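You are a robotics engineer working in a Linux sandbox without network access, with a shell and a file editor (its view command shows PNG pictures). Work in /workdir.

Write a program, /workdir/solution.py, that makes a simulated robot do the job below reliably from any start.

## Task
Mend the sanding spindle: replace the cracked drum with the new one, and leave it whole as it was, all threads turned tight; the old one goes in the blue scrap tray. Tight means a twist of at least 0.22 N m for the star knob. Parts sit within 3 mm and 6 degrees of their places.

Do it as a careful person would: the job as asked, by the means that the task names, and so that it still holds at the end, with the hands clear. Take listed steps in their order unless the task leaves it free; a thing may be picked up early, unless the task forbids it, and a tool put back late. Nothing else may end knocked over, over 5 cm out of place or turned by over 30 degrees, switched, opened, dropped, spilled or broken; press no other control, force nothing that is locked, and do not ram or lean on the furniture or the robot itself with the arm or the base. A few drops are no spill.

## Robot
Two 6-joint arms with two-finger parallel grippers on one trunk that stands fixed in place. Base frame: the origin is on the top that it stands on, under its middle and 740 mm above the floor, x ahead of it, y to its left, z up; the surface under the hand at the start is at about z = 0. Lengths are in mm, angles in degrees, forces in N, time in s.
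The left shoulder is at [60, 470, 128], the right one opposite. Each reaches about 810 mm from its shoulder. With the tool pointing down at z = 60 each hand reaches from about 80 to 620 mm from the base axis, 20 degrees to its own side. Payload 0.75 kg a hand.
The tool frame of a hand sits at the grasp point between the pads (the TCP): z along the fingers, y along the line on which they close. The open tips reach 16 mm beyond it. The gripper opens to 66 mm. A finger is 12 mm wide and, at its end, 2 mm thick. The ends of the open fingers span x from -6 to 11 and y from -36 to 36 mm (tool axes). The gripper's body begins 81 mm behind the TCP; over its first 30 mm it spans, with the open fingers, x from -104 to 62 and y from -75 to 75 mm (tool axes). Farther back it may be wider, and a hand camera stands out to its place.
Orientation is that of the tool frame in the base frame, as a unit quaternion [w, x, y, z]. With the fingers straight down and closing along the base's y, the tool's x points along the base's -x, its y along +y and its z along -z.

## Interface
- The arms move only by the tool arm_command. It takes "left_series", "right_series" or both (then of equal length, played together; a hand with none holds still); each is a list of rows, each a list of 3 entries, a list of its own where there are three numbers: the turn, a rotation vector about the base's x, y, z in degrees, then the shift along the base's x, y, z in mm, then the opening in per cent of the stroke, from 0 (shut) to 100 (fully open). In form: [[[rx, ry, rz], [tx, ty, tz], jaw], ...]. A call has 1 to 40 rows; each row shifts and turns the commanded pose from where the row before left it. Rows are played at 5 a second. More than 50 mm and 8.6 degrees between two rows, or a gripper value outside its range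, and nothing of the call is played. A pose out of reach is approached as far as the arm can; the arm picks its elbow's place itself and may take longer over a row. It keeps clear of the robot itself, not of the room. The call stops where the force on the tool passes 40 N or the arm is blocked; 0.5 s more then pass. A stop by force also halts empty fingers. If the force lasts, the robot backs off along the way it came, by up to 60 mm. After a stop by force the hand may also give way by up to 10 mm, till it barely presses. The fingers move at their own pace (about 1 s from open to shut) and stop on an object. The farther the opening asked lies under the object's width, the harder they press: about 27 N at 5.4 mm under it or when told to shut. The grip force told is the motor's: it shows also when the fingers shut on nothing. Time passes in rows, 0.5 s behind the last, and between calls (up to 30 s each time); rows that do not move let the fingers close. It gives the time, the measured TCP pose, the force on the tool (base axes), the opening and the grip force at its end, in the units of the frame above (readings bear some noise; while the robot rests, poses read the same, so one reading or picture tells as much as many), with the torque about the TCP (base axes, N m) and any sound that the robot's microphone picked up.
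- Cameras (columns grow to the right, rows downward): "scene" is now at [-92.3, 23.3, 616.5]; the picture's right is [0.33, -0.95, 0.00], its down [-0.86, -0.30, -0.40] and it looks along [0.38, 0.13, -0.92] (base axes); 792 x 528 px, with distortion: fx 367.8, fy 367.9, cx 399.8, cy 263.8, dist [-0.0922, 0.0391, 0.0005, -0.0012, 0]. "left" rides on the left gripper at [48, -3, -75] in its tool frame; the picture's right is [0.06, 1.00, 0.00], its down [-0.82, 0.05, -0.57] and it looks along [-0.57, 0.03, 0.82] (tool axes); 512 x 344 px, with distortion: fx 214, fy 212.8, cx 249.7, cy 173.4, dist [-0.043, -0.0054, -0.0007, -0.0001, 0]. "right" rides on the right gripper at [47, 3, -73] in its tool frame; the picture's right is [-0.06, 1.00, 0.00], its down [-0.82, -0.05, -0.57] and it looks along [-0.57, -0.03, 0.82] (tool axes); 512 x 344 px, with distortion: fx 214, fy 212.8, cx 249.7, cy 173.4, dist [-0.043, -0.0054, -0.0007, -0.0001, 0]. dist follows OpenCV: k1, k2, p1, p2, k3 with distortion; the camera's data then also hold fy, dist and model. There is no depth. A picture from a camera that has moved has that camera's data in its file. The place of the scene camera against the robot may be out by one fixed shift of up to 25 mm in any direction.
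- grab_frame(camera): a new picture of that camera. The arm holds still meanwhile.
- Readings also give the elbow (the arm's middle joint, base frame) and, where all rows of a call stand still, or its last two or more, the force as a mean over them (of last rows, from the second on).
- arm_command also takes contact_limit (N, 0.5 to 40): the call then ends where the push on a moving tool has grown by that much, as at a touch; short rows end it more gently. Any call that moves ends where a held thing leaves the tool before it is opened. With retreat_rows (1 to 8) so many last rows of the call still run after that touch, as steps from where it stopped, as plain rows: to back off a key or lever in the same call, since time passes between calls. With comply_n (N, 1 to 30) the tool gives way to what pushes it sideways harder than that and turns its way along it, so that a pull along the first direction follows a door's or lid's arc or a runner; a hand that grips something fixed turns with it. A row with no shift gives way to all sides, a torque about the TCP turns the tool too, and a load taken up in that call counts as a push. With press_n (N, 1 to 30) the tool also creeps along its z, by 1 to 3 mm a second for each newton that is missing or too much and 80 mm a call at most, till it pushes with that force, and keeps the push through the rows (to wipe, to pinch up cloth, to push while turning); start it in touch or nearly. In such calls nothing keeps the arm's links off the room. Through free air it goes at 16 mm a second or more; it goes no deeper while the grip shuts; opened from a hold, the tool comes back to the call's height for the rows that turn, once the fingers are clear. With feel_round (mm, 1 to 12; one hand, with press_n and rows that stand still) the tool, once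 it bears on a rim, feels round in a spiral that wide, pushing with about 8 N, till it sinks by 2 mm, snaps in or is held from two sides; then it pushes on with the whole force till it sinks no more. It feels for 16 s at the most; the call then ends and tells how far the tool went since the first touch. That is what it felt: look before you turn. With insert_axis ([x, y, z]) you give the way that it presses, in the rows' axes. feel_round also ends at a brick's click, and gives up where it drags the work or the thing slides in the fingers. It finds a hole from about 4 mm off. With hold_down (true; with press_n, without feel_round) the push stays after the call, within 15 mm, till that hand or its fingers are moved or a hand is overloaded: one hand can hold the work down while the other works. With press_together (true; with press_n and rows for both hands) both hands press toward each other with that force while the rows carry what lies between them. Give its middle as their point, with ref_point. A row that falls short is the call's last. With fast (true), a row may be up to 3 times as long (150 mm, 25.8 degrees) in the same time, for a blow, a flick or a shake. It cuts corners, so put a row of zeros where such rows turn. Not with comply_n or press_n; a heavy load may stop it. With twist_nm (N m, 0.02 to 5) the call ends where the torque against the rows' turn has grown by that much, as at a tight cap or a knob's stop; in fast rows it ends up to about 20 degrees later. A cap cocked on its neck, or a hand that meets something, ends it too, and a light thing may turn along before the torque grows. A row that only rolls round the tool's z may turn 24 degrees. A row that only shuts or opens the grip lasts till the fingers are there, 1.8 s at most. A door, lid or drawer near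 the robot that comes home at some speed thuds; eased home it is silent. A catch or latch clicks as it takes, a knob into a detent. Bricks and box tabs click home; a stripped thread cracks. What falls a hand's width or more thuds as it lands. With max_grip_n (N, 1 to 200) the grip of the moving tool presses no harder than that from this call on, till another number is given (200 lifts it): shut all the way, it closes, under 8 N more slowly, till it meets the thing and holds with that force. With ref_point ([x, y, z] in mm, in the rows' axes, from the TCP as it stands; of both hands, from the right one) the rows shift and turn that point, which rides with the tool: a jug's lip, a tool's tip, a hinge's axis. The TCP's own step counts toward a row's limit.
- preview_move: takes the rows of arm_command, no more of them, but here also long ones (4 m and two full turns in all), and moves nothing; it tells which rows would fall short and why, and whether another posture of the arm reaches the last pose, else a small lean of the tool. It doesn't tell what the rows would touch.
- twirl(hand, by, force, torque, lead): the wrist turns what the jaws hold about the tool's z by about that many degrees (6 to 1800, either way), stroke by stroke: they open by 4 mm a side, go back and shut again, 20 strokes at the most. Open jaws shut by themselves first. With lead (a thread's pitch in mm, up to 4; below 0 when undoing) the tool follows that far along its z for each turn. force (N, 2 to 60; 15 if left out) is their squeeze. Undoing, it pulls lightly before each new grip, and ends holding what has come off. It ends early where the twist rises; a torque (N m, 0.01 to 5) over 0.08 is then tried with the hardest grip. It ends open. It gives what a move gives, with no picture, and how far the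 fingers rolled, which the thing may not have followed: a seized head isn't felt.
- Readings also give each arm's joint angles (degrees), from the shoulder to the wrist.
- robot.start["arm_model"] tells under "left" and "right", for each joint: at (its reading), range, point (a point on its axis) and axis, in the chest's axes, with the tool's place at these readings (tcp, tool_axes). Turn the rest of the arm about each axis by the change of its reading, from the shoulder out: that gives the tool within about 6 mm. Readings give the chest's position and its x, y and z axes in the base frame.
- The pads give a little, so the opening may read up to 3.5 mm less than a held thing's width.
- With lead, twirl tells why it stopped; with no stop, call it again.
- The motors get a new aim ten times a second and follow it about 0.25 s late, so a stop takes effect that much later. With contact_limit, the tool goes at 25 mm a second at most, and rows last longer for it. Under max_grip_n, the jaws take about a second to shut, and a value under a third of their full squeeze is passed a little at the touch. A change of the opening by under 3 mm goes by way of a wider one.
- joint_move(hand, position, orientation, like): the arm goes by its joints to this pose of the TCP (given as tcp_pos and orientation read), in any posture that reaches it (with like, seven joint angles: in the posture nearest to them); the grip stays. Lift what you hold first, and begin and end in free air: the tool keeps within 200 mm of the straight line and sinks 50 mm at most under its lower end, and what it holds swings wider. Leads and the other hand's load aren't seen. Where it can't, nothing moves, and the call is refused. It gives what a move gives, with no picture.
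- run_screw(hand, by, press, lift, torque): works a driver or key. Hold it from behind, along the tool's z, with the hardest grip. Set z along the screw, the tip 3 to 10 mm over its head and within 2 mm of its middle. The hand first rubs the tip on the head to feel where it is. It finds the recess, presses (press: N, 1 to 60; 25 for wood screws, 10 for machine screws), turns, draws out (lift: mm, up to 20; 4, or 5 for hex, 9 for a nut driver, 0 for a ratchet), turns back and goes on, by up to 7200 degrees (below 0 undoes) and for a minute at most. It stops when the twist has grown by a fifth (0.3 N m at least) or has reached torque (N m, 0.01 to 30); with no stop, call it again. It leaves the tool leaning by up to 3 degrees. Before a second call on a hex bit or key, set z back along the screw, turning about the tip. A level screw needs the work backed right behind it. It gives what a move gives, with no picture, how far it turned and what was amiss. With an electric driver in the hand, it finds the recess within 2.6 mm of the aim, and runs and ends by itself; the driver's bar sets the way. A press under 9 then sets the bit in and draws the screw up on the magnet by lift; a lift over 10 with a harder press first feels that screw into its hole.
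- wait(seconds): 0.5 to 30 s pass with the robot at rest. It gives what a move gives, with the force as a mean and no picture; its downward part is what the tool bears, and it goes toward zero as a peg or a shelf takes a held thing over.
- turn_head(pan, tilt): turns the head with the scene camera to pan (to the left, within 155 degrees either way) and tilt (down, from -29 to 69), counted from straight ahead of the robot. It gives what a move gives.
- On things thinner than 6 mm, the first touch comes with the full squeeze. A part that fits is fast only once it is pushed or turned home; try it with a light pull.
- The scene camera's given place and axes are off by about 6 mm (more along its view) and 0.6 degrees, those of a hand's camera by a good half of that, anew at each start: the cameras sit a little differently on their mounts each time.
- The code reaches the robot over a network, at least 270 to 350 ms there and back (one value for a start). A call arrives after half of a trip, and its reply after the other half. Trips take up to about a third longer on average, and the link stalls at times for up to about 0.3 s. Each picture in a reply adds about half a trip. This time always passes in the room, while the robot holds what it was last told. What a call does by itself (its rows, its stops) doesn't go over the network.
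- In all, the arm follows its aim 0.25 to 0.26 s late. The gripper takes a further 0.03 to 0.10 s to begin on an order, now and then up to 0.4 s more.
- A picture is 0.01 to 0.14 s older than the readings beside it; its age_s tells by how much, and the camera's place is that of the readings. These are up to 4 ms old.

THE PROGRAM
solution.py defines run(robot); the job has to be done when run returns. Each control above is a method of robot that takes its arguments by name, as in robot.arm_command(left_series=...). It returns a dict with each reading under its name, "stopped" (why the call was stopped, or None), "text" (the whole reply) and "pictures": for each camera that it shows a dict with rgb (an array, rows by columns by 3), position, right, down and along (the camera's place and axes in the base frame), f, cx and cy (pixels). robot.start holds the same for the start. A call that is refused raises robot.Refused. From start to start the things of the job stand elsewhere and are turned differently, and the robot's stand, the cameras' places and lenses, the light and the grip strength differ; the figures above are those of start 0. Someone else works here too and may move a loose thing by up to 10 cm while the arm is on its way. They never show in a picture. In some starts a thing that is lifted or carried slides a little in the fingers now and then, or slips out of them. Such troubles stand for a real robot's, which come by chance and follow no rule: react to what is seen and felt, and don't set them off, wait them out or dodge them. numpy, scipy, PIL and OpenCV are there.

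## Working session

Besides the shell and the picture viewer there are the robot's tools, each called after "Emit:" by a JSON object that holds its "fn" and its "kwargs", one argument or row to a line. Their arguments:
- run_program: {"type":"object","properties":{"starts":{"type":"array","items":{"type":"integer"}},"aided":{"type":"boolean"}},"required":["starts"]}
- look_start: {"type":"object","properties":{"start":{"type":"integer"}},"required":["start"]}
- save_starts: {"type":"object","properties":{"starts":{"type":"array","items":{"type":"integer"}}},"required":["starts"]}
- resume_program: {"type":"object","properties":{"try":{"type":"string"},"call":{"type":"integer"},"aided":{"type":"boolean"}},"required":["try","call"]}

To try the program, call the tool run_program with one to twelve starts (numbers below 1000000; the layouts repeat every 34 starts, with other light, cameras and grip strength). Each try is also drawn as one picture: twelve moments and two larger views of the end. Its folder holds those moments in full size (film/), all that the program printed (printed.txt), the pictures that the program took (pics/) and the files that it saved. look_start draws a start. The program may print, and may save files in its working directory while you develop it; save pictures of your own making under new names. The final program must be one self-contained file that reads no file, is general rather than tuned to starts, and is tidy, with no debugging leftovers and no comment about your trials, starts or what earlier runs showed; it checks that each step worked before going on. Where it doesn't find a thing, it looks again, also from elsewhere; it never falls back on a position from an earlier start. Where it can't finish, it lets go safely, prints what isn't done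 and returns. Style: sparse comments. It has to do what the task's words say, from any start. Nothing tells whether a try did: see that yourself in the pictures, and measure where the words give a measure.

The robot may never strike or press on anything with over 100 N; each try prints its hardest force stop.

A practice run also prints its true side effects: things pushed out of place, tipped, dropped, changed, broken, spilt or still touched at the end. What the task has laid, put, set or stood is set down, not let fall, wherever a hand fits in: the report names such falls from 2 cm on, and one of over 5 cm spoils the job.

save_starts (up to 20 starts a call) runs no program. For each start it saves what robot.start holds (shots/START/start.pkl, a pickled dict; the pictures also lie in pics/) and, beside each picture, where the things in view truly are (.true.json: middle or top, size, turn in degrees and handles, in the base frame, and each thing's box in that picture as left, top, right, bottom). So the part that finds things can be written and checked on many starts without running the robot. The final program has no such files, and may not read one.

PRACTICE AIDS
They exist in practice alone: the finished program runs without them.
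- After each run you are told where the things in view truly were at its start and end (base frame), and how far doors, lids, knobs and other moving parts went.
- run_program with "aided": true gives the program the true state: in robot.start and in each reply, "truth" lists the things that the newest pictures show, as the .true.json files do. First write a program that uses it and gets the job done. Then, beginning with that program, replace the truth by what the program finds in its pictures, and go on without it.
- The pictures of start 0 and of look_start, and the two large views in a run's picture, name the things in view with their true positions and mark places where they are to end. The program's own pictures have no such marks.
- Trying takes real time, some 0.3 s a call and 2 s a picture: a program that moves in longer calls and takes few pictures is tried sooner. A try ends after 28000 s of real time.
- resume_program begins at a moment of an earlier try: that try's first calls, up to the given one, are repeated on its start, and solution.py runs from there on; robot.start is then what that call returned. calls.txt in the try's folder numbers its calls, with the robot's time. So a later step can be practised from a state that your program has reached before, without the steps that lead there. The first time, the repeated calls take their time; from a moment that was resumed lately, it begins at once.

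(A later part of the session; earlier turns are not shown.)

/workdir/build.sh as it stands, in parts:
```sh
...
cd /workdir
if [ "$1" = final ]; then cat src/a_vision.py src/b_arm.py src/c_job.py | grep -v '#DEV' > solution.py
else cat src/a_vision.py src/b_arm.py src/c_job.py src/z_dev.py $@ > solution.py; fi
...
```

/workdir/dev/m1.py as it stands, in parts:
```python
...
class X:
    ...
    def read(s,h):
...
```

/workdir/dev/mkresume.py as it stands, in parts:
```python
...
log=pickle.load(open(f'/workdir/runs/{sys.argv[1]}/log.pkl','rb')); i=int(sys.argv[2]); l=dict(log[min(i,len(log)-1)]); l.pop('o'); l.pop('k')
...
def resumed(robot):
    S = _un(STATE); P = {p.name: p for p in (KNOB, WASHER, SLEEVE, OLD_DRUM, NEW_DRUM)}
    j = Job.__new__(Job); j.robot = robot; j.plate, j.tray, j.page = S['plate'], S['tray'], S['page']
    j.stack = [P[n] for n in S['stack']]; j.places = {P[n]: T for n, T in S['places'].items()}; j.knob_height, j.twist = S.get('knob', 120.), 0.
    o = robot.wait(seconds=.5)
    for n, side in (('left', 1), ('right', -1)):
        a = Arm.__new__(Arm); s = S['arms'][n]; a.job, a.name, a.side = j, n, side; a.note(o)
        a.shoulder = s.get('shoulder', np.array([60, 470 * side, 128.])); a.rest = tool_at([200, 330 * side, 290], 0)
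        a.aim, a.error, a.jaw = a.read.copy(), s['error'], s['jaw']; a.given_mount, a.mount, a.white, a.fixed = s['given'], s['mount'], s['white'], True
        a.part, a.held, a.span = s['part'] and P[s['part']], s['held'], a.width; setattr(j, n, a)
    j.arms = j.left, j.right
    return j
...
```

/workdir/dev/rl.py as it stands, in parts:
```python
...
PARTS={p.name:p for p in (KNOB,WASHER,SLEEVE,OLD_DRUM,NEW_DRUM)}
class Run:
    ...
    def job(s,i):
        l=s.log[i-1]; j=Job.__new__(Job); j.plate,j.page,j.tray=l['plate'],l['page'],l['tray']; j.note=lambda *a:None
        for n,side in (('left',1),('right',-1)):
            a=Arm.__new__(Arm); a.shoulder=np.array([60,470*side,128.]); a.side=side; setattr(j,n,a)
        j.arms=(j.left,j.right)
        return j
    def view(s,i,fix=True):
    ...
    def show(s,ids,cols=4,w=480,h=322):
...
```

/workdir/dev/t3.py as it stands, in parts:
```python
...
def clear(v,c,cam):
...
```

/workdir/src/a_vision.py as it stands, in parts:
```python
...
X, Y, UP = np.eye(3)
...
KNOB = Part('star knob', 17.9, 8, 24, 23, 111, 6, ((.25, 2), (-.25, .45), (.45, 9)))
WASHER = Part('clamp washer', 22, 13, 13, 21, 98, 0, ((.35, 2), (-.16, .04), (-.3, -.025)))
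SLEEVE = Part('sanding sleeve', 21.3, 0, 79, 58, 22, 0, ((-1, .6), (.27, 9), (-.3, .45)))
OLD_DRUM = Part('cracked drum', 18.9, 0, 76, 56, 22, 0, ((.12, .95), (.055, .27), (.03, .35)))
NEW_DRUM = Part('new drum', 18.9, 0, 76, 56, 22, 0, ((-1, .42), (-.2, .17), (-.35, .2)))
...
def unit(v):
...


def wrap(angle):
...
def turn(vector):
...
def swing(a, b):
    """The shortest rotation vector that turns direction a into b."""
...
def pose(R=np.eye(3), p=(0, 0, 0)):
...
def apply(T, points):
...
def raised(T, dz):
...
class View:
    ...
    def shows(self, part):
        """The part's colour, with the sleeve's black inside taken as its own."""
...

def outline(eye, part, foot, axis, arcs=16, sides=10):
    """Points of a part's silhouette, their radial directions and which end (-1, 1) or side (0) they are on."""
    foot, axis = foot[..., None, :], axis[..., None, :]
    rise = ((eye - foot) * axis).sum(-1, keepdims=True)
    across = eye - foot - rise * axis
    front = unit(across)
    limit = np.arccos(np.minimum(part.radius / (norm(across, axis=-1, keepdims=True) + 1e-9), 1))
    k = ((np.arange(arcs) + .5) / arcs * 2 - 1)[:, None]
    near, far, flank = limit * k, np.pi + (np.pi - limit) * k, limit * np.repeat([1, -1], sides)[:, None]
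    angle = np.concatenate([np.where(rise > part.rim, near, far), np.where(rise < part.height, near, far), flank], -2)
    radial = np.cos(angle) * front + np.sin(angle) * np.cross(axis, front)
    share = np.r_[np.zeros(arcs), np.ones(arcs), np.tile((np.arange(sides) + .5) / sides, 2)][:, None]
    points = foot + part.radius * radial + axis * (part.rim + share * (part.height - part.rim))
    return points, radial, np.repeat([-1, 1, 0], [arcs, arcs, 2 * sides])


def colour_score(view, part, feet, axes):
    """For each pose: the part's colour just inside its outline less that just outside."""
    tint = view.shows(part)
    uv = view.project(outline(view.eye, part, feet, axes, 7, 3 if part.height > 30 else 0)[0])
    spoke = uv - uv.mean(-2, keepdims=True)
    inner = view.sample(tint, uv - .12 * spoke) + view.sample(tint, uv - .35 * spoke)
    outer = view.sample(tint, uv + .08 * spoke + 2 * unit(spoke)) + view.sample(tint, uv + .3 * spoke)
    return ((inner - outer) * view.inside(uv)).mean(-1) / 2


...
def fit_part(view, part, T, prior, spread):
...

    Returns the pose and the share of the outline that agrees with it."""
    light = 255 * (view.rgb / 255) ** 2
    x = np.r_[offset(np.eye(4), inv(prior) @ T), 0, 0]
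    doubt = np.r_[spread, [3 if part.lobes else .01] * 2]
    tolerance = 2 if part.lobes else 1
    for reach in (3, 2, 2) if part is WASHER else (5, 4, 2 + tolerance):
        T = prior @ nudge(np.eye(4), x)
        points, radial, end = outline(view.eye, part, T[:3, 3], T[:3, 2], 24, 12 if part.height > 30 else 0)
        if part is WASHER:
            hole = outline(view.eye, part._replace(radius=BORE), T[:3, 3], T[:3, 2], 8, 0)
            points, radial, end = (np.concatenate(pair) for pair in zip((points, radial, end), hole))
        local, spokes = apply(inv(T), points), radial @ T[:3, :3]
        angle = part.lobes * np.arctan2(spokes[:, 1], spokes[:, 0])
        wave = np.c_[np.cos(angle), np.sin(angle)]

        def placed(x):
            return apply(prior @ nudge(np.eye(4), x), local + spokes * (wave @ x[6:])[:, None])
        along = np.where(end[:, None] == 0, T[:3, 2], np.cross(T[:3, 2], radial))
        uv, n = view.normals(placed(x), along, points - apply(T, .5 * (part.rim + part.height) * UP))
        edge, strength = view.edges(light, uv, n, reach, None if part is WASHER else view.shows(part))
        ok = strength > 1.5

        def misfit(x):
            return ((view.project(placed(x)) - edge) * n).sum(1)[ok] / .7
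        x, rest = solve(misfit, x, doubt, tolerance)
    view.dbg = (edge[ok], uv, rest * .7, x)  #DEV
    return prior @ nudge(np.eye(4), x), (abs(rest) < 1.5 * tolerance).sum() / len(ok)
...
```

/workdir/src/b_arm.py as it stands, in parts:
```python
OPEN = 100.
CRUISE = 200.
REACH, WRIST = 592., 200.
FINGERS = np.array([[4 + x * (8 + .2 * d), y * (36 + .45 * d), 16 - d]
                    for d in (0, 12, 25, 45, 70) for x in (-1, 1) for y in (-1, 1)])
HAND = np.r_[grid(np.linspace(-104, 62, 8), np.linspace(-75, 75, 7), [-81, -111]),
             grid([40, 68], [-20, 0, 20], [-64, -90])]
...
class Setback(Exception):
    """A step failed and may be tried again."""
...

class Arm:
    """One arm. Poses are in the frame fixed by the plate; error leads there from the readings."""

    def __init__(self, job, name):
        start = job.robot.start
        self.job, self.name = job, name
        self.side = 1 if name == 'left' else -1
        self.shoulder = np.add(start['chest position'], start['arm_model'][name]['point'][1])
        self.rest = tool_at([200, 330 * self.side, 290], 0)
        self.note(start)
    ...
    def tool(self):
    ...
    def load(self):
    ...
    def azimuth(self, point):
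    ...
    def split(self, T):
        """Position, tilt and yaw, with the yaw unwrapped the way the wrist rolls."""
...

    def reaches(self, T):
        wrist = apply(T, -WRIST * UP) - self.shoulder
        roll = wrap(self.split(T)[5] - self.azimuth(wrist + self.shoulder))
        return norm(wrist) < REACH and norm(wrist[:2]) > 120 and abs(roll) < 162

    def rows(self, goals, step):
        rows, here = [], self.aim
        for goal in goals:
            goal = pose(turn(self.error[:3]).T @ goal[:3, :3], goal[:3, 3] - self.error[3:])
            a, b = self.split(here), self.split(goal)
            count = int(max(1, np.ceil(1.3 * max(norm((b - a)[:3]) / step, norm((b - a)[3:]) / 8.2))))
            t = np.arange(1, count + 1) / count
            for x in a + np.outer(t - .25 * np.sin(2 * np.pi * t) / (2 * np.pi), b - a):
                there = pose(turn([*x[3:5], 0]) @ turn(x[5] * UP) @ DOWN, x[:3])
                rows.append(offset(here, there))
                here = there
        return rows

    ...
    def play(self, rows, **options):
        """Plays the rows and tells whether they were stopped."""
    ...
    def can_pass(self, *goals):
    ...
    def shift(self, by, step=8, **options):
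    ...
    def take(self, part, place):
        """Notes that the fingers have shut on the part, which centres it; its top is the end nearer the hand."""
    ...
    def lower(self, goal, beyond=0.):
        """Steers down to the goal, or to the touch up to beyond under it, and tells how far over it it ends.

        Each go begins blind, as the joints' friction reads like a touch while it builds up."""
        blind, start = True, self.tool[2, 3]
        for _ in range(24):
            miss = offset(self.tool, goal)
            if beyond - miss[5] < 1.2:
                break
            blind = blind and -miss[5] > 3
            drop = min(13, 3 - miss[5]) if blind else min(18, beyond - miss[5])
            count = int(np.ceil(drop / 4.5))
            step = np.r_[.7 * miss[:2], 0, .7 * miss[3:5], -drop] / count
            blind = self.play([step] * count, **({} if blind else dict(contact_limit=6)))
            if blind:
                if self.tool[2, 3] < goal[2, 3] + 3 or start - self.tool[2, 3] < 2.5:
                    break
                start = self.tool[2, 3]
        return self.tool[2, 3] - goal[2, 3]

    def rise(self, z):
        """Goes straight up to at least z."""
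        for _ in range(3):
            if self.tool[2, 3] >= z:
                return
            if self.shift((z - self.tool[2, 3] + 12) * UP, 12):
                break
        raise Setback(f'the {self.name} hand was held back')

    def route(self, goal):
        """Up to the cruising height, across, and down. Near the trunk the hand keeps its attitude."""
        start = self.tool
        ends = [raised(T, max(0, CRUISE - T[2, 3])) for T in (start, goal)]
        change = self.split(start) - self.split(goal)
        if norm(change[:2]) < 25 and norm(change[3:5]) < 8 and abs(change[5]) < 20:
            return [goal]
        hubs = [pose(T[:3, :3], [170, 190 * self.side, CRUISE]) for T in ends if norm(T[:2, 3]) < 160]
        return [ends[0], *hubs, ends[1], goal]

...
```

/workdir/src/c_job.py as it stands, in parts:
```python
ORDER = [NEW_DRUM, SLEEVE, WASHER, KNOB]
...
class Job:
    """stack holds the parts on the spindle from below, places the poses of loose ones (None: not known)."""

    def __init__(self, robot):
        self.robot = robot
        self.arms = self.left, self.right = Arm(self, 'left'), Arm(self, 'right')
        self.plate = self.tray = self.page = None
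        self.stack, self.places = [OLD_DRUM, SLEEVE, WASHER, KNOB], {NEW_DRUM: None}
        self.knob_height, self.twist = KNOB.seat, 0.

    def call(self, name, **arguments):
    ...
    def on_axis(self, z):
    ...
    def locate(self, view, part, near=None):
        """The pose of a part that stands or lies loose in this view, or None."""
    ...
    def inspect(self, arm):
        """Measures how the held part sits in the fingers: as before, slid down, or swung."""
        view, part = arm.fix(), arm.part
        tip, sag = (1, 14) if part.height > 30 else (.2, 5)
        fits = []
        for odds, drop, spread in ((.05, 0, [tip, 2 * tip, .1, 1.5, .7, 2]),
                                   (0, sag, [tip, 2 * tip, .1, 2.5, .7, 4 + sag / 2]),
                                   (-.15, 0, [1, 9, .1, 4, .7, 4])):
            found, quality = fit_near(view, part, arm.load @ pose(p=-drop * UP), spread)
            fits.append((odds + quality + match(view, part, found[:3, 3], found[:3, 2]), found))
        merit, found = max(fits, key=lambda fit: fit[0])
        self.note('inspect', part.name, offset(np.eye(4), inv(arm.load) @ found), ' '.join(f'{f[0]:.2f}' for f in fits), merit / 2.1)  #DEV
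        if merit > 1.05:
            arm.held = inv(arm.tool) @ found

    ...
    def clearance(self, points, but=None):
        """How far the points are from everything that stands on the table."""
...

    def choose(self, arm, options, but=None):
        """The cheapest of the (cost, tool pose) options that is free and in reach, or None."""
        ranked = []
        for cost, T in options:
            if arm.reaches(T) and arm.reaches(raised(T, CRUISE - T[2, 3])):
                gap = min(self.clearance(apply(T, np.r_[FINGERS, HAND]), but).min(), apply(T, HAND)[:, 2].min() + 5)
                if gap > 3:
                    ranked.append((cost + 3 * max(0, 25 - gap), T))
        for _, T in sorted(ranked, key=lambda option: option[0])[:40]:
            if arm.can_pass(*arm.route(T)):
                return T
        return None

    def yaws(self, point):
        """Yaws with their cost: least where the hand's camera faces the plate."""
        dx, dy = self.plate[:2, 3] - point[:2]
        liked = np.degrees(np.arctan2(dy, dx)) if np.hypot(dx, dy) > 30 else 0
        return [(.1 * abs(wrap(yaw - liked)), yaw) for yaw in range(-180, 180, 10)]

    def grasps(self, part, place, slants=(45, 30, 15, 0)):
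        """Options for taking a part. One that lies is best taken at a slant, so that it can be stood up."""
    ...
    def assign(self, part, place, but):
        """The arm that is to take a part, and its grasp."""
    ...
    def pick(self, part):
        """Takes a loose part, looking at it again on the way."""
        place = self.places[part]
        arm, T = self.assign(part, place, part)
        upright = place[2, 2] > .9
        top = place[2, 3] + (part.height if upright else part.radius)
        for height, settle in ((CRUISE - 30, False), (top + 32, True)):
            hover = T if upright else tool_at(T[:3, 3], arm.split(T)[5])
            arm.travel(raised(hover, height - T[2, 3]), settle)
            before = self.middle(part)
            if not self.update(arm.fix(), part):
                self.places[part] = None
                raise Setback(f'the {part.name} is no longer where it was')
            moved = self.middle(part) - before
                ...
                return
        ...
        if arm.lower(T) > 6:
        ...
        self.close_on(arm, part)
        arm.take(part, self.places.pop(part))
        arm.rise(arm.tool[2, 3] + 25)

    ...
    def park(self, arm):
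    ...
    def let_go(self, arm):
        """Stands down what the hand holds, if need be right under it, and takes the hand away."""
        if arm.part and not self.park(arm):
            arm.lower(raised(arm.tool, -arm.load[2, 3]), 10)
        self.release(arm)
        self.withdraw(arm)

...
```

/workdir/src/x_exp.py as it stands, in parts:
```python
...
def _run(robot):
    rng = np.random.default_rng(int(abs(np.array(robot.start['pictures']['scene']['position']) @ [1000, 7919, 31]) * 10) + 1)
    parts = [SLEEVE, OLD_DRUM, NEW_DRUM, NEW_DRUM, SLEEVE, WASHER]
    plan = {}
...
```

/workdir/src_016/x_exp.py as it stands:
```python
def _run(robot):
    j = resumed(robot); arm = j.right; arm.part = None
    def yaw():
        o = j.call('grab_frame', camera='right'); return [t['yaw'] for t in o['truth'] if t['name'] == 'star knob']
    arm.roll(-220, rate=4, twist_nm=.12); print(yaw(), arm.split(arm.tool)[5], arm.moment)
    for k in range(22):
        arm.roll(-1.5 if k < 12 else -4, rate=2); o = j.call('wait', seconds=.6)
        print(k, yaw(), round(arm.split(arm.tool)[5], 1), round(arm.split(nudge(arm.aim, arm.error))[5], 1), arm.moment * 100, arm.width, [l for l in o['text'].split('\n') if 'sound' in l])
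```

View /tmp/m.png

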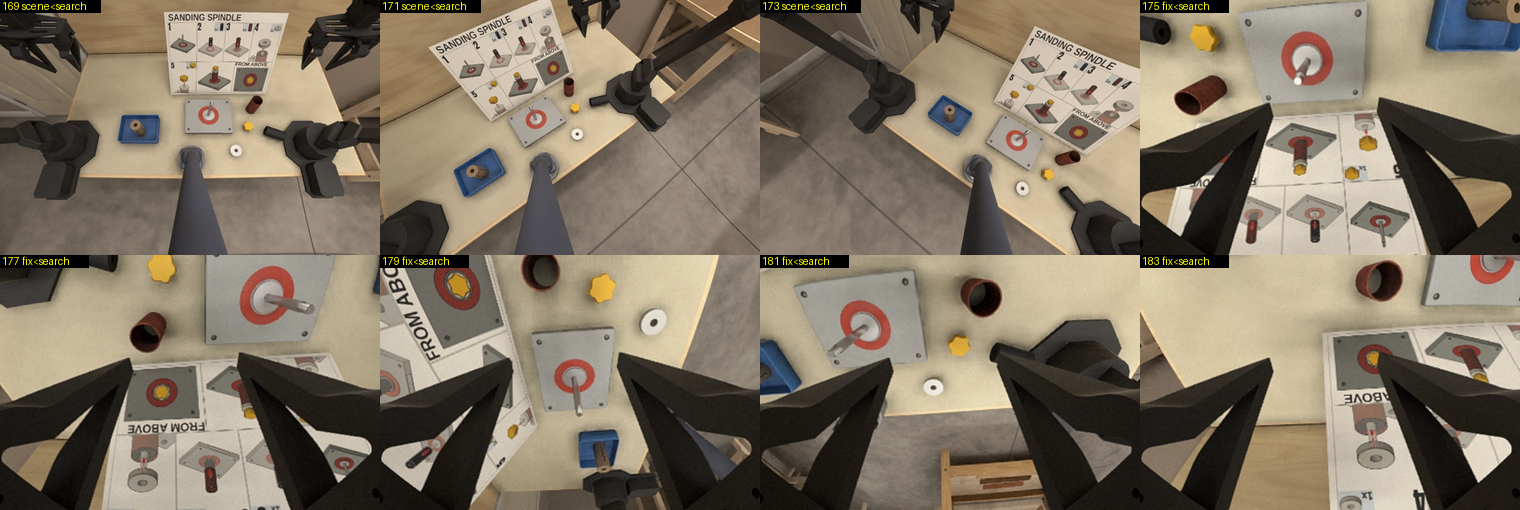

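```bash
cd /workdir && python3 - <<'EOF'
p='src/b_arm.py'; s=open(p).read()
s=s.replace('''            blind = self.play([step] * count, **({} if blind else dict(contact_limit=6)))
            if blind:
''','''            limit = {} if blind else dict(contact_limit=float(np.clip(BEARS - self.force[2], 3, 6)))
            blind = self.play([step] * count, **limit)
            if self.force[2] > BEARS:
                self.shift(6 * UP)
                break
            if blind:
''')
s=s.replace("CRUISE = 200.\n","CRUISE = 200.\nBEARS = 15.\n")
s=s.replace('''FINGERS = np''','''FINGERS = np''')
s=s.replace('''class Arm:
''','''def overhead(T):
    """The pose over T at the cruising height; a hand that slants much is righted."""
    righting = turn(swing(T[:3, 2], -UP) * (T[2, 2] > -.8))
    return pose(righting @ T[:3, :3], [*T[:2, 3], max(CRUISE, T[2, 3])])


class Arm:
''')
s=s.replace("ends = [raised(T, max(0, CRUISE - T[2, 3])) for T in (start, goal)]","ends = overhead(start), overhead(goal)")
open(p,'w').write(s)
p='src/c_job.py'; s=open(p).read()
s=s.replace("arm.reaches(raised(T, CRUISE - T[2, 3]))","arm.reaches(overhead(T))")
s=s.replace('''        tip, sag = (1, 14) if part.height > 30 else (.2, 5)
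''','''        tip, sag, slide = (1, 8, 14) if part.height > 30 else (.2, 3, 7)
''').replace("2.5, .7, 4 + sag / 2])","2.5, .7, slide])")
s=s.replace('''        if arm.part and not self.park(arm):
            arm.lower(raised(arm.tool, -arm.load[2, 3]), 10)
''','''        if arm.part:
            with suppress(Setback, self.robot.Refused):
                self.park(arm)
        if arm.part:
            arm.lower(raised(arm.tool, 20 - arm.tool[2, 3]))
''')
open(p,'w').write(s)
p='src/x_exp.py'; s=open(p).read()
s=s.replace("parts = [SLEEVE, OLD_DRUM, NEW_DRUM, NEW_DRUM, SLEEVE, WASHER]","parts = [SLEEVE, OLD_DRUM, NEW_DRUM, KNOB, KNOB, KNOB, KNOB, WASHER]")
open(p,'w').write(s)
EOF
grep -n "def lower" -A26 src/b_arm.py; ./build.sh
```

```text
152:    def lower(self, goal, beyond=0.):
153-        """Steers down to the goal, or to the touch up to beyond under it, and tells how far over it it ends.
154-
155-        Each go begins blind, as the joints' friction reads like a touch while it builds up."""
156-        blind, start = True, self.tool[2, 3]
157-        for _ in range(24):
158-            miss = offset(self.tool, goal)
159-            if beyond - miss[5] < 1.2:
160-                break
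161-            blind = blind and -miss[5] > 3
162-            drop = min(13, 3 - miss[5]) if blind else min(18, beyond - miss[5])
163-            count = int(np.ceil(drop / 4.5))
164-            step = np.r_[.7 * miss[:2], 0, .7 * miss[3:5], -drop] / count
165-            limit = {} if blind else dict(contact_limit=float(np.clip(BEARS - self.force[2], 3, 6)))
166-            blind = self.play([step] * count, **limit)
167-            if self.force[2] > BEARS:
168-                self.shift(6 * UP)
169-                break
170-            if blind:
171-                if self.tool[2, 3] < goal[2, 3] + 3 or start - self.tool[2, 3] < 2.5:
172-                    break
173-                start = self.tool[2, 3]
174-        return self.tool[2, 3] - goal[2, 3]
175-
176-    def rise(self, z):
177-        """Goes straight up to at least z."""
178-        for _ in range(3):
1336 solution.py
```

Emit:
{"fn": "run_program", "kwargs": {
  "starts": [46,55,56,57,58,59,60,61,62,63,64,65],
  "aided": true
}}

```text
start 46: the program ran to its end; ended at 710 s after 340 calls; force stops 0; side effects: none; picture: runs/019_start46/film.png
truly, at the start (base frame, mm): new drum middle [40.0, -108.0, 38.0], turned -50.0 degrees; sanding sleeve middle [180.0, -70.0, 61.0], turned -90.0 degrees; clamp washer middle [180.0, -70.0, 105.0], turned -90.0 degrees; star knob middle [180.0, -70.0, 123.0], turned -90.0 degrees; blue scrap tray top [120.0, 200.0, 4.0], turned -90.0 degrees; leaflet middle [368.0, -71.0, 133.0], turned -96.0 degrees; scrap tray middle [120.0, 200.0, 18.0], turned -90.0 degrees
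truly, at the end (base frame, mm): new drum middle [180.0, -70.0, 60.0], turned 12.0 degrees; sanding sleeve middle [180.0, -71.0, 61.0], turned -128.0 degrees; clamp washer middle [180.0, -70.0, 104.0], turned -89.0 degrees; star knob middle [180.0, -70.0, 123.0], turned -118.0 degrees; cracked drum middle [115.0, 195.0, 42.0], turned -150.0 degrees; blue scrap tray top [119.0, 201.0, 4.0], turned -90.0 degrees; scrap tray middle [119.0, 201.0, 18.0], turned -90.0 degrees; leaflet middle [368.0, -71.0, 133.0], turned -96.0 degrees
Done: new drum fitted, cracked drum in the tray, star knob tightened to 0.43 N m.

start 55: the program ran to its end; ended at 527 s after 243 calls; force stops 0; side effects: none; picture: runs/019_start55/film.png
truly, at the start (base frame, mm): new drum middle [11.0, -93.0, 38.0], turned 139.0 degrees; sanding sleeve middle [180.0, -70.0, 61.0], turned -90.0 degrees; clamp washer middle [180.0, -70.0, 105.0], turned -90.0 degrees; star knob middle [180.0, -70.0, 123.0], turned -90.0 degrees; blue scrap tray top [120.0, 200.0, 4.0], turned -90.0 degrees; leaflet middle [379.0, -125.0, 133.0], turned -101.0 degrees; scrap tray middle [120.0, 200.0, 18.0], turned -90.0 degrees
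truly, at the end (base frame, mm): new drum middle [11.0, -93.0, 38.0], turned 139.0 degrees; sanding sleeve middle [258.0, -388.0, 39.0], turned 62.0 degrees; clamp washer middle [50.0, -229.0, 7.0], turned -40.0 degrees; star knob middle [135.0, -229.0, 12.0], turned -168.0 degrees; cracked drum middle [119.0, 200.0, 42.0], turned -132.0 degrees; blue scrap tray top [120.0, 200.0, 4.0], turned -90.0 degrees; scrap tray middle [120.0, 200.0, 18.0], turned -90.0 degrees; leaflet middle [379.0, -125.0, 133.0], turned -101.0 degrees
Setback: the left hand was held back.
Setback: the new drum is no longer where it was.
Setback: the new drum is no longer where it was.
Setback: the new drum is no longer where it was.
Setback: the new drum is no longer where it was.
Setback: the new drum is no longer where it was.
Setback: the new drum is no longer where it was.
Setback: the new drum is no longer where it was.
Setback: the new drum is no longer where it was.
Setback: the new drum is no longer where it was.
Setback: the new drum is no longer where it was.
Setback: the new drum is no longer where it was.
Setback: the new drum is no longer where it was.
Stopped, as too many steps failed. Not done: the new drum is not in its place; the sanding sleeve is not in its place; the clamp washer is not in its place; the star knob is not in its place; the star knob is not tightened.

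start 56: the program ran to its end; ended at 737 s after 359 calls; force stops 0; side effects: none; picture: runs/019_start56/film.png
truly, at the start (base frame, mm): new drum middle [161.0, -270.0, 38.0], turned 106.0 degrees; sanding sleeve middle [180.0, -20.0, 61.0], turned -90.0 degrees; clamp washer middle [180.0, -20.0, 105.0], turned -90.0 degrees; star knob middle [180.0, -20.0, 123.0], turned -90.0 degrees; blue scrap tray top [120.0, 250.0, 4.0], turned -90.0 degrees; leaflet middle [358.0, 10.0, 133.0], turned -86.0 degrees; scrap tray middle [120.0, 250.0, 18.0], turned -90.0 degrees
truly, at the end (base frame, mm): sanding sleeve middle [180.0, -21.0, 61.0], turned -128.0 degrees; clamp washer middle [180.0, -20.0, 104.0], turned -90.0 degrees; star knob middle [180.0, -20.0, 123.0], turned -92.0 degrees; cracked drum middle [116.0, 249.0, 42.0], turned -102.0 degrees; blue scrap tray top [120.0, 250.0, 4.0], turned -90.0 degrees; scrap tray middle [120.0, 250.0, 18.0], turned -90.0 degrees; leaflet middle [358.0, 10.0, 133.0], turned -86.0 degrees
Done: new drum fitted, cracked drum in the tray, star knob tightened to 0.49 N m.

start 57: the program ran to its end; ended at 743 s after 364 calls; force stops 0; side effects: none; picture: runs/019_start57/film.png
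truly, at the start (base frame, mm): new drum middle [154.0, -281.0, 38.0], turned 177.0 degrees; sanding sleeve middle [180.0, -20.0, 61.0], turned -90.0 degrees; clamp washer middle [180.0, -20.0, 105.0], turned -90.0 degrees; star knob middle [180.0, -20.0, 123.0], turned -90.0 degrees; blue scrap tray top [120.0, 250.0, 4.0], turned -90.0 degrees; leaflet middle [352.0, 75.0, 133.0], turned -87.0 degrees; scrap tray middle [120.0, 250.0, 18.0], turned -90.0 degrees
truly, at the end (base frame, mm): new drum middle [180.0, -20.0, 60.0], turned 98.0 degrees; sanding sleeve middle [180.0, -21.0, 61.0], turned -89.0 degrees; clamp washer middle [180.0, -20.0, 104.0], turned -9.0 degrees; star knob middle [180.0, -20.0, 123.0], turned -139.0 degrees; cracked drum middle [120.0, 250.0, 42.0], turned -100.0 degrees; blue scrap tray top [120.0, 251.0, 4.0], turned -90.0 degrees; scrap tray middle [120.0, 251.0, 18.0], turned -90.0 degrees; leaflet middle [352.0, 75.0, 133.0], turned -87.0 degrees
Done: new drum fitted, cracked drum in the tray, star knob tightened to 0.48 N m.

start 58: the program ran to its end; ended at 729 s after 353 calls; force stops 0; side effects: none; picture: runs/019_start58/film.png
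truly, at the start (base frame, mm): new drum middle [214.0, -213.0, 38.0], turned 26.0 degrees; sanding sleeve middle [180.0, -20.0, 61.0], turned -90.0 degrees; clamp washer middle [180.0, -20.0, 105.0], turned -90.0 degrees; star knob middle [180.0, -20.0, 123.0], turned -90.0 degrees; blue scrap tray top [120.0, 250.0, 4.0], turned -90.0 degrees; leaflet middle [354.0, 52.0, 133.0], turned -87.0 degrees; scrap tray middle [120.0, 250.0, 18.0], turned -90.0 degrees
truly, at the end (base frame, mm): new drum middle [180.0, -20.0, 60.0], turned -98.0 degrees; sanding sleeve middle [180.0, -20.0, 61.0], turned -108.0 degrees; clamp washer middle [180.0, -20.0, 104.0], turned -98.0 degrees; star knob middle [180.0, -20.0, 123.0], turned -132.0 degrees; cracked drum middle [117.0, 251.0, 42.0], turned -102.0 degrees; blue scrap tray top [120.0, 252.0, 4.0], turned -90.0 degrees; scrap tray middle [120.0, 252.0, 18.0], turned -90.0 degrees; leaflet middle [354.0, 52.0, 133.0], turned -87.0 degrees
Done: new drum fitted, cracked drum in the tray, star knob tightened to 0.44 N m.

start 59: the program ran to its end; ended at 759 s after 363 calls; force stops 0; side effects: none; picture: runs/019_start59/film.png
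truly, at the start (base frame, mm): new drum middle [204.0, -134.0, 38.0], turned 83.0 degrees; sanding sleeve middle [180.0, -20.0, 61.0], turned -90.0 degrees; clamp washer middle [180.0, -20.0, 105.0], turned -90.0 degrees; star knob middle [180.0, -20.0, 123.0], turned -90.0 degrees; blue scrap tray top [120.0, 250.0, 4.0], turned -90.0 degrees; leaflet middle [381.0, -72.0, 133.0], turned -82.0 degrees; scrap tray middle [120.0, 250.0, 18.0], turned -90.0 degrees
truly, at the end (base frame, mm): sanding sleeve middle [180.0, -21.0, 61.0], turned -87.0 degrees; clamp washer middle [180.0, -20.0, 104.0], turned -89.0 degrees; star knob middle [180.0, -20.0, 123.0], turned -110.0 degrees; cracked drum middle [117.0, 246.0, 42.0], turned -102.0 degrees; blue scrap tray top [120.0, 250.0, 4.0], turned -90.0 degrees; scrap tray middle [120.0, 250.0, 18.0], turned -90.0 degrees; leaflet middle [381.0, -72.0, 133.0], turned -82.0 degrees
Done: new drum fitted, cracked drum in the tray, star knob tightened to 0.45 N m.

start 60: the program ran to its end; ended at 731 s after 354 calls; force stops 0; side effects: none; picture: runs/019_start60/film.png
truly, at the start (base frame, mm): new drum middle [101.0, -220.0, 38.0], turned 153.0 degrees; sanding sleeve middle [180.0, -20.0, 61.0], turned -90.0 degrees; clamp washer middle [180.0, -20.0, 105.0], turned -90.0 degrees; star knob middle [180.0, -20.0, 123.0], turned -90.0 degrees; blue scrap tray top [120.0, 250.0, 4.0], turned -90.0 degrees; leaflet middle [383.0, 67.0, 133.0], turned -81.0 degrees; scrap tray middle [120.0, 250.0, 18.0], turned -90.0 degrees
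truly, at the end (base frame, mm): new drum middle [180.0, -20.0, 60.0], turned 61.0 degrees; sanding sleeve middle [180.0, -20.0, 61.0], turned -87.0 degrees; clamp washer middle [180.0, -20.0, 104.0], turned -89.0 degrees; star knob middle [180.0, -20.0, 123.0], turned -31.0 degrees; cracked drum middle [123.0, 256.0, 42.0], turned -94.0 degrees; blue scrap tray top [120.0, 251.0, 4.0], turned -90.0 degrees; scrap tray middle [120.0, 251.0, 18.0], turned -90.0 degrees; leaflet middle [383.0, 67.0, 133.0], turned -81.0 degrees
Done: new drum fitted, cracked drum in the tray, star knob tightened to 0.42 N m.

start 61: the program ran to its end; ended at 741 s after 355 calls; force stops 0; side effects: none; picture: runs/019_start61/film.png
truly, at the start (base frame, mm): new drum middle [157.0, -220.0, 38.0], turned 96.0 degrees; sanding sleeve middle [180.0, -20.0, 61.0], turned -90.0 degrees; clamp washer middle [180.0, -20.0, 105.0], turned -90.0 degrees; star knob middle [180.0, -20.0, 123.0], turned -90.0 degrees; blue scrap tray top [120.0, 250.0, 4.0], turned -90.0 degrees; leaflet middle [397.0, -74.0, 133.0], turned -86.0 degrees; scrap tray middle [120.0, 250.0, 18.0], turned -90.0 degrees
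truly, at the end (base frame, mm): sanding sleeve middle [179.0, -20.0, 61.0], turned -124.0 degrees; clamp washer middle [180.0, -20.0, 104.0], turned -156.0 degrees; star knob middle [180.0, -20.0, 123.0], turned -66.0 degrees; cracked drum middle [120.0, 252.0, 42.0], turned -103.0 degrees; blue scrap tray top [120.0, 250.0, 4.0], turned -90.0 degrees; scrap tray middle [120.0, 250.0, 18.0], turned -90.0 degrees; leaflet middle [397.0, -74.0, 133.0], turned -86.0 degrees
Setback: the clamp washer slipped out of the fingers.
Setback: the clamp washer is no longer where it was.
Done: new drum fitted, cracked drum in the tray, star knob tightened to 0.53 N m.

start 62: the program ran to its end; ended at 798 s after 379 calls; force stops 0; side effects: none; picture: runs/019_start62/film.png
truly, at the start (base frame, mm): new drum middle [42.0, -239.0, 38.0], turned -20.0 degrees; sanding sleeve middle [180.0, -20.0, 61.0], turned -90.0 degrees; clamp washer middle [180.0, -20.0, 105.0], turned -90.0 degrees; star knob middle [180.0, -20.0, 123.0], turned -90.0 degrees; blue scrap tray top [120.0, 250.0, 4.0], turned -90.0 degrees; leaflet middle [410.0, -20.0, 133.0], turned -89.0 degrees; scrap tray middle [120.0, 250.0, 18.0], turned -90.0 degrees
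truly, at the end (base frame, mm): sanding sleeve middle [179.0, -20.0, 61.0], turned -87.0 degrees; clamp washer middle [180.0, -20.0, 104.0], turned 23.0 degrees; star knob middle [180.0, -20.0, 123.0], turned -90.0 degrees; cracked drum middle [119.0, 252.0, 42.0], turned -93.0 degrees; blue scrap tray top [119.0, 252.0, 4.0], turned -90.0 degrees; scrap tray middle [119.0, 252.0, 18.0], turned -90.0 degrees; leaflet middle [410.0, -20.0, 133.0], turned -89.0 degrees
Setback: the clamp washer slipped out of the fingers.
Done: new drum fitted, cracked drum in the tray, star knob tightened to 0.54 N m.

start 63: the program ran to its end; ended at 810 s after 381 calls; force stops 0; side effects: none; picture: runs/019_start63/film.png
truly, at the start (base frame, mm): new drum middle [54.0, -138.0, 38.0], turned -179.0 degrees; sanding sleeve middle [180.0, -20.0, 61.0], turned -90.0 degrees; clamp washer middle [180.0, -20.0, 105.0], turned -90.0 degrees; star knob middle [180.0, -20.0, 123.0], turned -90.0 degrees; blue scrap tray top [120.0, 250.0, 4.0], turned -90.0 degrees; leaflet middle [401.0, -125.0, 133.0], turned -85.0 degrees; scrap tray middle [120.0, 250.0, 18.0], turned -90.0 degrees
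truly, at the end (base frame, mm): new drum middle [180.0, -20.0, 60.0], turned 144.0 degrees; sanding sleeve middle [180.0, -20.0, 61.0], turned -89.0 degrees; clamp washer middle [180.0, -20.0, 104.0], turned -80.0 degrees; star knob middle [180.0, -20.0, 123.0], turned -104.0 degrees; cracked drum middle [119.0, 254.0, 42.0], turned -99.0 degrees; blue scrap tray top [120.0, 251.0, 4.0], turned -90.0 degrees; scrap tray middle [120.0, 251.0, 18.0], turned -90.0 degrees; leaflet middle [401.0, -125.0, 133.0], turned -85.0 degrees
Setback: the clamp washer slipped out of the fingers.
Done: new drum fitted, cracked drum in the tray, star knob tightened to 0.46 N m.

start 64: the program ran to its end; ended at 732 s after 362 calls; force stops 0; side effects: none; picture: runs/019_start64/film.png
truly, at the start (base frame, mm): new drum middle [38.0, -274.0, 38.0], turned -101.0 degrees; sanding sleeve middle [180.0, -20.0, 61.0], turned -90.0 degrees; clamp washer middle [180.0, -20.0, 105.0], turned -90.0 degrees; star knob middle [180.0, -20.0, 123.0], turned -90.0 degrees; blue scrap tray top [120.0, 250.0, 4.0], turned -90.0 degrees; leaflet middle [379.0, 59.0, 133.0], turned -83.0 degrees; scrap tray middle [120.0, 250.0, 18.0], turned -90.0 degrees
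truly, at the end (base frame, mm): sanding sleeve middle [180.0, -20.0, 61.0], turned -89.0 degrees; clamp washer middle [180.0, -20.0, 104.0], turned -132.0 degrees; star knob middle [180.0, -20.0, 123.0], turned -105.0 degrees; cracked drum middle [118.0, 247.0, 42.0], turned -102.0 degrees; blue scrap tray top [120.0, 250.0, 4.0], turned -90.0 degrees; scrap tray middle [120.0, 250.0, 18.0], turned -90.0 degrees; leaflet middle [379.0, 59.0, 133.0], turned -83.0 degrees
Setback: the sanding sleeve is no longer where it was.
Done: new drum fitted, cracked drum in the tray, star knob tightened to 0.47 N m.

start 65: the program ran to its end; ended at 729 s after 353 calls; force stops 0; side effects: none; picture: runs/019_start65/film.png
truly, at the start (base frame, mm): new drum middle [133.0, -268.0, 38.0], turned 76.0 degrees; sanding sleeve middle [180.0, -70.0, 61.0], turned -90.0 degrees; clamp washer middle [180.0, -70.0, 105.0], turned -90.0 degrees; star knob middle [180.0, -70.0, 123.0], turned -90.0 degrees; blue scrap tray top [120.0, 200.0, 4.0], turned -90.0 degrees; leaflet middle [376.0, -82.0, 133.0], turned -99.0 degrees
truly, at the end (base frame, mm): sanding sleeve middle [180.0, -71.0, 61.0], turned -88.0 degrees; clamp washer middle [180.0, -70.0, 104.0], turned -22.0 degrees; star knob middle [180.0, -70.0, 123.0], turned -86.0 degrees; cracked drum middle [115.0, 196.0, 42.0], turned -147.0 degrees; blue scrap tray top [120.0, 200.0, 4.0], turned -90.0 degrees; scrap tray middle [120.0, 200.0, 18.0], turned -90.0 degrees; leaflet middle [376.0, -82.0, 133.0], turned -99.0 degrees
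Done: new drum fitted, cracked drum in the tray, star knob tightened to 0.50 N m.
```

```bash
cd /workdir; t=runs/019_start55/trace.txt; n=$(grep -n -m1 "held back" $t | cut -d: -f1); sed -n "$((n-6)),$((n+4))p" $t | cut -c1-260; echo ...; n=$(grep -n -m1 "no longer" $t | cut -d: -f1); sed -n "$((n-10)),$((n+22))p" $t | grep -v "locate [sc][tlar]" | cut -c1-190
```

```text
131 lower<take_off t268 l [ 1.9  2.4 95.4 -7.5 13.0 30.2] F[  4.7 -15.8   1.7] M[ 2.1  1.0 -0.3] w66.0 contact_limit=6.0 
132 lower<take_off t270 l [ 2.5  1.0 85.6 -8.1 12.6 30.2] F[ 2.0 -4.5  2.4] M[ 2.7  0.6 -0.8] w66.0 contact_limit=6.0 
133 lower<take_off t271 l [ 2.6  1.7 76.9 -8.0 12.6 30.2] F[ 2.5 -6.2  0.7] M[ 0.5  0.6 -0.5] w66.0 contact_limit=6.0 stopped in row 2 (left hand): TOUCH
134 grip<close_on<take_off t273 l [ 2.3  2.9 79.1 -7.6 12.7 30.3] F[-2.8 11.6 -0.2] M[-1.7 -1.4  0.6] w36.8  
135 shift<rise<take_off t276 l [  2.7   1.5 204.4  -7.5  12.7  29.9] F[-2.8  8.5 -1.0] M[-1.5 -1.8  0.7] w36.8  left hand out of reach, approached as far as the arm can: row 11 (row 11: the arm is stretched; short by 8.0 mm and 0.0 degrees)
136 shift<rise<take_off t278 l [  2.7   1.2 204.1  -7.5  12.7  29.9] F[-2.9  6.7 -1.1] M[-2.0 -1.4  1.0] w36.8 seconds=0.8 
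        SETBACK the left hand was held back
137 fix<inspect |cracked 180,-72,186,0,-82  fix [ -0.5  -0.1   2.6 -12.9   8.5   0.2]
        inspect cracked drum [-0.1 -0.4  0.0  0.3 -0.1 -0.1] 1.88 1.82 1.68 0.90
138 scene<view_tray<scrap 
139 scene<view_tray<scrap 
...
148 grip<release<set_down t296 l [-60.0 270.2  62.2   5.5  13.8 -19.8] F[ 2.3 -3.1 -1.3] M[-1.6 -1.8 -0.1] w66.0  
149 shift<rise<set_down t298 l [-61.9 272.2 124.7   6.5  14.4 -19.7] F[ 0.7  0.6 -6.7] M[-2.3  0.1  0.4] w66.0  
150 fix<set_down<scrap |cracked 119,200,42,0,-132  nofix
151 move<travel<withdraw t301 l [ 26.0 386.7 285.8   0.8   0.9  -0.4] F[ 0.0 -1.2 -7.1] M[-2.7 -1.0  0.1] w66.0  
152 can_pass<choose<assign every row is in reach
153 move<travel<pick t307 r [-167.5  -25.6  171.1   26.4   21.9  -50.1] F[0.6 0.5 4.7] M[-2.1 -0.6  1.1] w65.6  
154 fix<pick  fix [-0.3 -3.0  5.7 -2.4 14.3 -0.1]
        SETBACK the new drum is no longer where it was
155 move<travel<overlook t314 r [-20.7 -62.7 196.5  -0.9   0.8  29.5] F[-2.5 -8.7 -4.3] M[ 2.7 -0.2 -0.6] w65.6  
156 fix<overlook<search  fix [-1.0 -2.3  6.3 -5.8 11.4 -3.2]
        on_spindle new drum 0.00
157 move<travel<withdraw t318 r [  30.5 -272.1  287.3   -0.8    1.2    0.1] F[ 0.1  0.2 -4.7] M[ 0.3 -1.6 -0.6] w65.6  
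158 scene<search 
159 scene<search 
        locate new drum [  1.3 -81.4   0.3] [-0.0 -0.0  1.0] 0.84 1.00
160 can_pass<choose<assign every row is in reach
161 move<travel<pick t326 r [-166.0  -27.0  170.5   26.9   22.4  -50.0] F[0.2 0.8 5.4] M[-1.4 -0.1  1.5] w65.6  
162 fix<pick  fix [-0.0 -3.4  5.8 -3.6 13.2 -1.7]
        locate new drum [  4.6 -82.9   1.3] [-0.0  0.0  1.0] 0.88 0.42
        SETBACK the new drum is no longer where it was
163 move<travel<overlook t334 r [-21.5 -61.1 197.3  -0.9   0.6  29.7] F[-2.2 -8.3 -4.2] M[ 2.4  0.0 -0.3] w65.6  
164 fix<overlook<search  fix [-0.8 -2.4  6.3 -6.2 11.2 -3.7]
        on_spindle new drum 0.01
```

```bash
cd /workdir && python3 - <<'EOF' 2>/dev/null
import sys; sys.path.insert(0,'/workdir/dev')
from rl import *
r=Run('019_start55'); g=[i for i in r.grabs if 'pick' in r.log[i-1]['where']]
s=[i for i in r.grabs if r.log[i-1]['k']['camera']=='scene']
r.show([s[0]]+g[:2],3,512,344)
EOF
```

```text
(no output)
```

View /tmp/m.png

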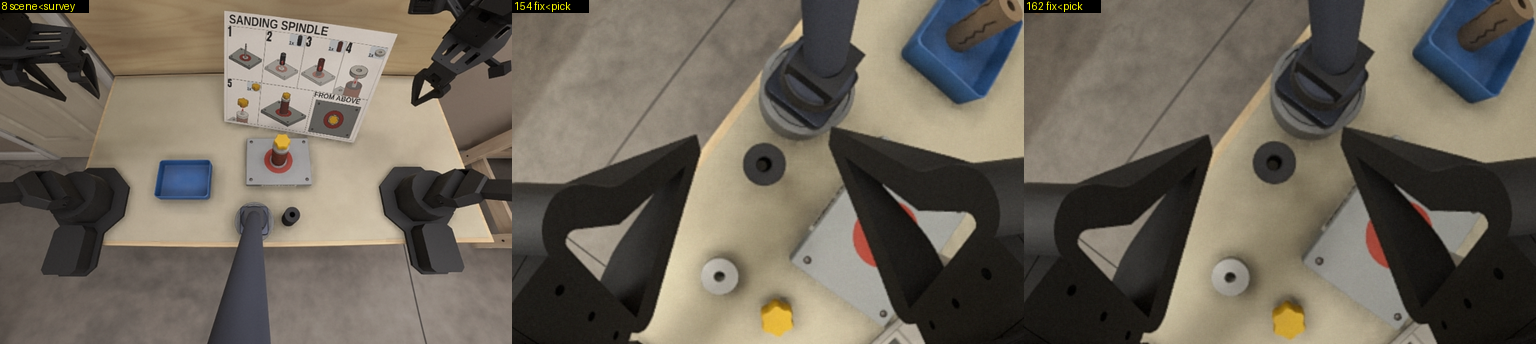

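```bash
cd /workdir && python3 - <<'EOF'
p='src/a_vision.py'; s=open(p).read()
a=s.index('def outline('); b=s.index('def colour_score(')
s=s[:a]+'''def outline(eye, part, foot, axis, arcs, sides):
    """Points of a part's silhouette, with their radial directions and the silhouette's course there."""
    foot, axis = foot[..., None, :], axis[..., None, :]
    rise = ((eye - foot) * axis).sum(-1, keepdims=True)
    across = eye - foot - rise * axis
    front = unit(across)
    limit = np.arccos(np.minimum(part.radius / (norm(across, axis=-1, keepdims=True) + 1e-9), 1))
    k = ((np.arange(arcs) + .5) / arcs * 2 - 1)[:, None]
    near, far, flank = limit * k, np.pi + (np.pi - limit) * k, limit * np.repeat([1, -1], sides)[:, None]
    angle = np.concatenate([np.where(rise > part.rim, near, far), np.where(rise < part.height, near, far), flank], -2)
    share = np.r_[np.zeros(arcs), np.ones(arcs), np.tile((np.arange(sides) + .5) / sides, 2)][:, None]
    # Seen end on, only the nearer end shows.
    angle = np.where(limit > 0, angle, np.linspace(0, 2 * np.pi, len(share), endpoint=False)[:, None])
    share = np.where(limit > 0, share, rise > 0)
    radial = np.cos(angle) * front + np.sin(angle) * np.cross(axis, front)
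    points = foot + part.radius * radial + axis * (part.rim + share * (part.height - part.rim))
    return points, radial, np.where(share % 1 > 0, axis, np.cross(axis, radial))


'''+s[b:]
s=s.replace('''        points, radial, end = outline(view.eye, part, T[:3, 3], T[:3, 2], 24, 12 if part.height > 30 else 0)''','''        points, radial, along = outline(view.eye, part, T[:3, 3], T[:3, 2], 24, 12 if part.height > 30 else 0)''')
s=s.replace('''points, radial, end = (np.concatenate(pair) for pair in zip((points, radial, end), hole))''','''points, radial, along = (np.concatenate(pair) for pair in zip((points, radial, along), hole))''')
s=s.replace('''        along = np.where(end[:, None] == 0, T[:3, 2], np.cross(T[:3, 2], radial))
''','')
open(p,'w').write(s)

p='src/b_arm.py'; s=open(p).read()
a=s.index('    def reaches(self'); b=s.index('    def rows(self')
s=s[:a]+'''    def stretch(self, T):
        """How far the wrist would be from the shoulder; endless where the joints cannot take the pose."""
        wrist = apply(T, -WRIST * UP) - self.shoulder
        roll = wrap(self.split(T)[5] - self.azimuth(wrist + self.shoulder))
        return norm(wrist) if norm(wrist[:2]) > 120 and abs(roll) < 162 else np.inf

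'''+s[b:]
s=s.replace('''            if self.tool[2, 3] >= z:
                return
            if self.shift((z - self.tool[2, 3] + 12) * UP, 12):
                break
        raise Setback(f'the {self.name} hand was held back')
''','''            if self.tool[2, 3] >= z or self.shift((z - self.tool[2, 3] + 12) * UP, 12):
                break
        if self.tool[2, 3] < z - 4:
            raise Setback(f'the {self.name} hand was held back')
''')
open(p,'w').write(s)

p='src/c_job.py'; s=open(p).read()
a=s.index('    def choose(self'); b=s.index('    def yaws(self')
s=s[:a]+'''    def choose(self, arm, options, but=None):
        """The cheapest of the (cost, tool pose) options that is free and in reach, or None."""
        ranked = []
        for cost, T in options:
            stretch = max(arm.stretch(T), arm.stretch(overhead(T)))
            if stretch < REACH:
                gap = min(self.clearance(apply(T, np.r_[FINGERS, HAND]), but).min(), apply(T, HAND)[:, 2].min() + 5)
                failures = sum(norm(apply(T, FINGERS) - apply(F, FINGERS), axis=1).max() < 40 for F in self.failed)
                if gap > 3:
                    ranked.append((cost + 3 * max(0, 25 - gap) + 2 * max(0, stretch - 560) + 100 * failures, T))
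        for _, T in sorted(ranked, key=lambda option: option[0])[:40]:
            if arm.can_pass(*arm.route(T)):
                return T
        return None

'''+s[b:]
s=s.replace("self.knob_height, self.twist = KNOB.seat, 0.\n","self.knob_height, self.twist, self.failed = KNOB.seat, 0., []\n")
s=s.replace('''        arm, T = self.assign(part, place, part)
''','''        arm, T = self.assign(part, place, part)
        self.failed.append(T)
''')
s=s.replace('''        arm.take(part, self.places.pop(part))
''','''        self.failed.clear()
        arm.take(part, self.places.pop(part))
''')
s=s.replace('''    """stack holds the parts on the spindle from below, places the poses of loose ones (None: not known)."""
''','''    """stack holds the parts on the spindle from below, places the poses of loose ones (None: not known),
    failed the grasps that have not worked."""
''')
open(p,'w').write(s)
EOF
sed -i 's/j.note=lambda \*a:None/j.note=lambda *a:None; j.failed=[]/' dev/rl.py; sed -i "s/S.get('knob', 120.), 0.$/S.get('knob', 120.), 0.; j.failed = []/" dev/mkresume.py
./build.sh; python3 - <<'EOF' 2>&1 | cut -c1-200
import sys,time; sys.path.insert(0,'/workdir/dev')
from rl import *
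r=Run('019_start55')
for i in (154,162):
    j=r.job(i); j.note=print; v=r.view(i); j.locate(v,NEW_DRUM,np.array([1,-81,38.]))
# the old drum's grasp, and the ranking of the new drum's after a failure
for run in ('019_start55','019_start56'):
    r=Run(run); i=next(k for k,l in enumerate(r.log,1) if l['stack']==['cracked drum'] and 'assign' in l['where']); j=r.job(i); l=r.log[i-1]; j.stack=[OLD_DRUM]; j.places={PARTS[n]:T for n,T in l['places'].items()}
    for a in j.arms: a.can_pass=lambda *g:True; a.route=lambda T:[T]
    T=j.choose(j.left,j.grasps(OLD_DRUM,pose(p=j.on_axis(22))),'spindle'); print(run,j.left.split(T),j.left.stretch(overhead(T)))
    for _ in range(3):
        T=j.choose(j.right,j.grasps(NEW_DRUM,j.places[NEW_DRUM]),NEW_DRUM); print('   ',j.right.split(T)); j.failed.append(T)
EOF
cat > dev/t8.py <<'EOF'
# every look of pick, done again with the present code: score of the wanted part and its error
import sys; sys.path.insert(0,'/workdir/dev')
from rl import *
import collections
R=collections.defaultdict(list)
for d in sorted(sum([glob.glob(f'/workdir/runs/{p}_start*') for p in sys.argv[1:]],[])):
    r=Run(d)
    for i in r.grabs:
        l=r.log[i-1]
        if not l['where'].startswith('fix<pick'): continue
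        part=ORDER[len(l['stack'])] if len(l['stack'])<4 else None
        if part is None or l['places'].get(part.name) is None: continue
        j=r.job(i); v=r.view(i); t=v.truth.get(part.name); notes=[]; j.note=lambda *a:notes.append(a[4]+a[5])
        f=j.locate(v,part,apply(l['places'][part.name],part.height/2*UP))
        if t is None: continue
        c=np.array(t['centre'])+l['plate'][:3,3]-[180,-20 if l['plate'][1,3]>-45 else -70,0]
        e=np.nan if f is None else norm((apply(f,part.height/2*UP)-c)[:2])
        R[part.name].append((max(notes,default=0),e))
        if f is None or e>7 or max(notes)<1.45: print(d[-11:],i,part.name,np.round(notes,2).tolist(),round(e,1))
for k,a in R.items():
    a=np.array(a); print(k,len(a),np.round(np.percentile(a[:,0],[0,5,50]),2).tolist(),np.nanpercentile(a[:,1],[50,90,100]))
EOF
python3 dev/t8.py 015 016 019 2>&1 | tail -32
```

```text
1343 solution.py
locate new drum [  2.3 -79.2   5.4] [ 0.0 -0.0  1.0] 0.86734205 1.0
locate new drum [  2.1 -79.9   4.5] [ 0.0 -0.0  1.0] 0.975317 1.0
019_start55 [171.6 -55.2  77.2 -14.8   2.6  80.0] 556.5543324710357
    [  0.6 -84.3  55.6  14.8  -2.6 260.0]
    [  2.7 -83.3  54.6  26.8  22.5 -50.0]
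    [  0.7 -79.0  58.1  34.5   6.1 100.0]
019_start56 [187.2 -17.5  78.0   0.0  -0.0   0.0] 572.5129475817671
    [ 161.4 -265.1   55.7    0.0   -0.0  130.0]
    [ 165.9 -265.9   55.7    0.0   -0.0   30.0]
    [ 160.4 -266.9   55.7    0.0   -0.0  170.0]
016_start18 158 new drum [1.97] 10.1
016_start18 160 new drum [2.0, 0.76] 7.5
016_start29 257 star knob [] nan
019_start61 221 clamp washer [] nan
019_start64 193 sanding sleeve [] nan
new drum 82 [1.56, 1.72, 2.0] [ 1.6  2.7 10.1]
sanding sleeve 76 [0.0, 1.9, 1.98] [2.0 2.8 4.4]
clamp washer 80 [0.0, 1.61, 1.95] [1.4 2.6 3.5]
star knob 72 [0.0, 1.78, 1.9] [1.5 2.2 2.6]
```

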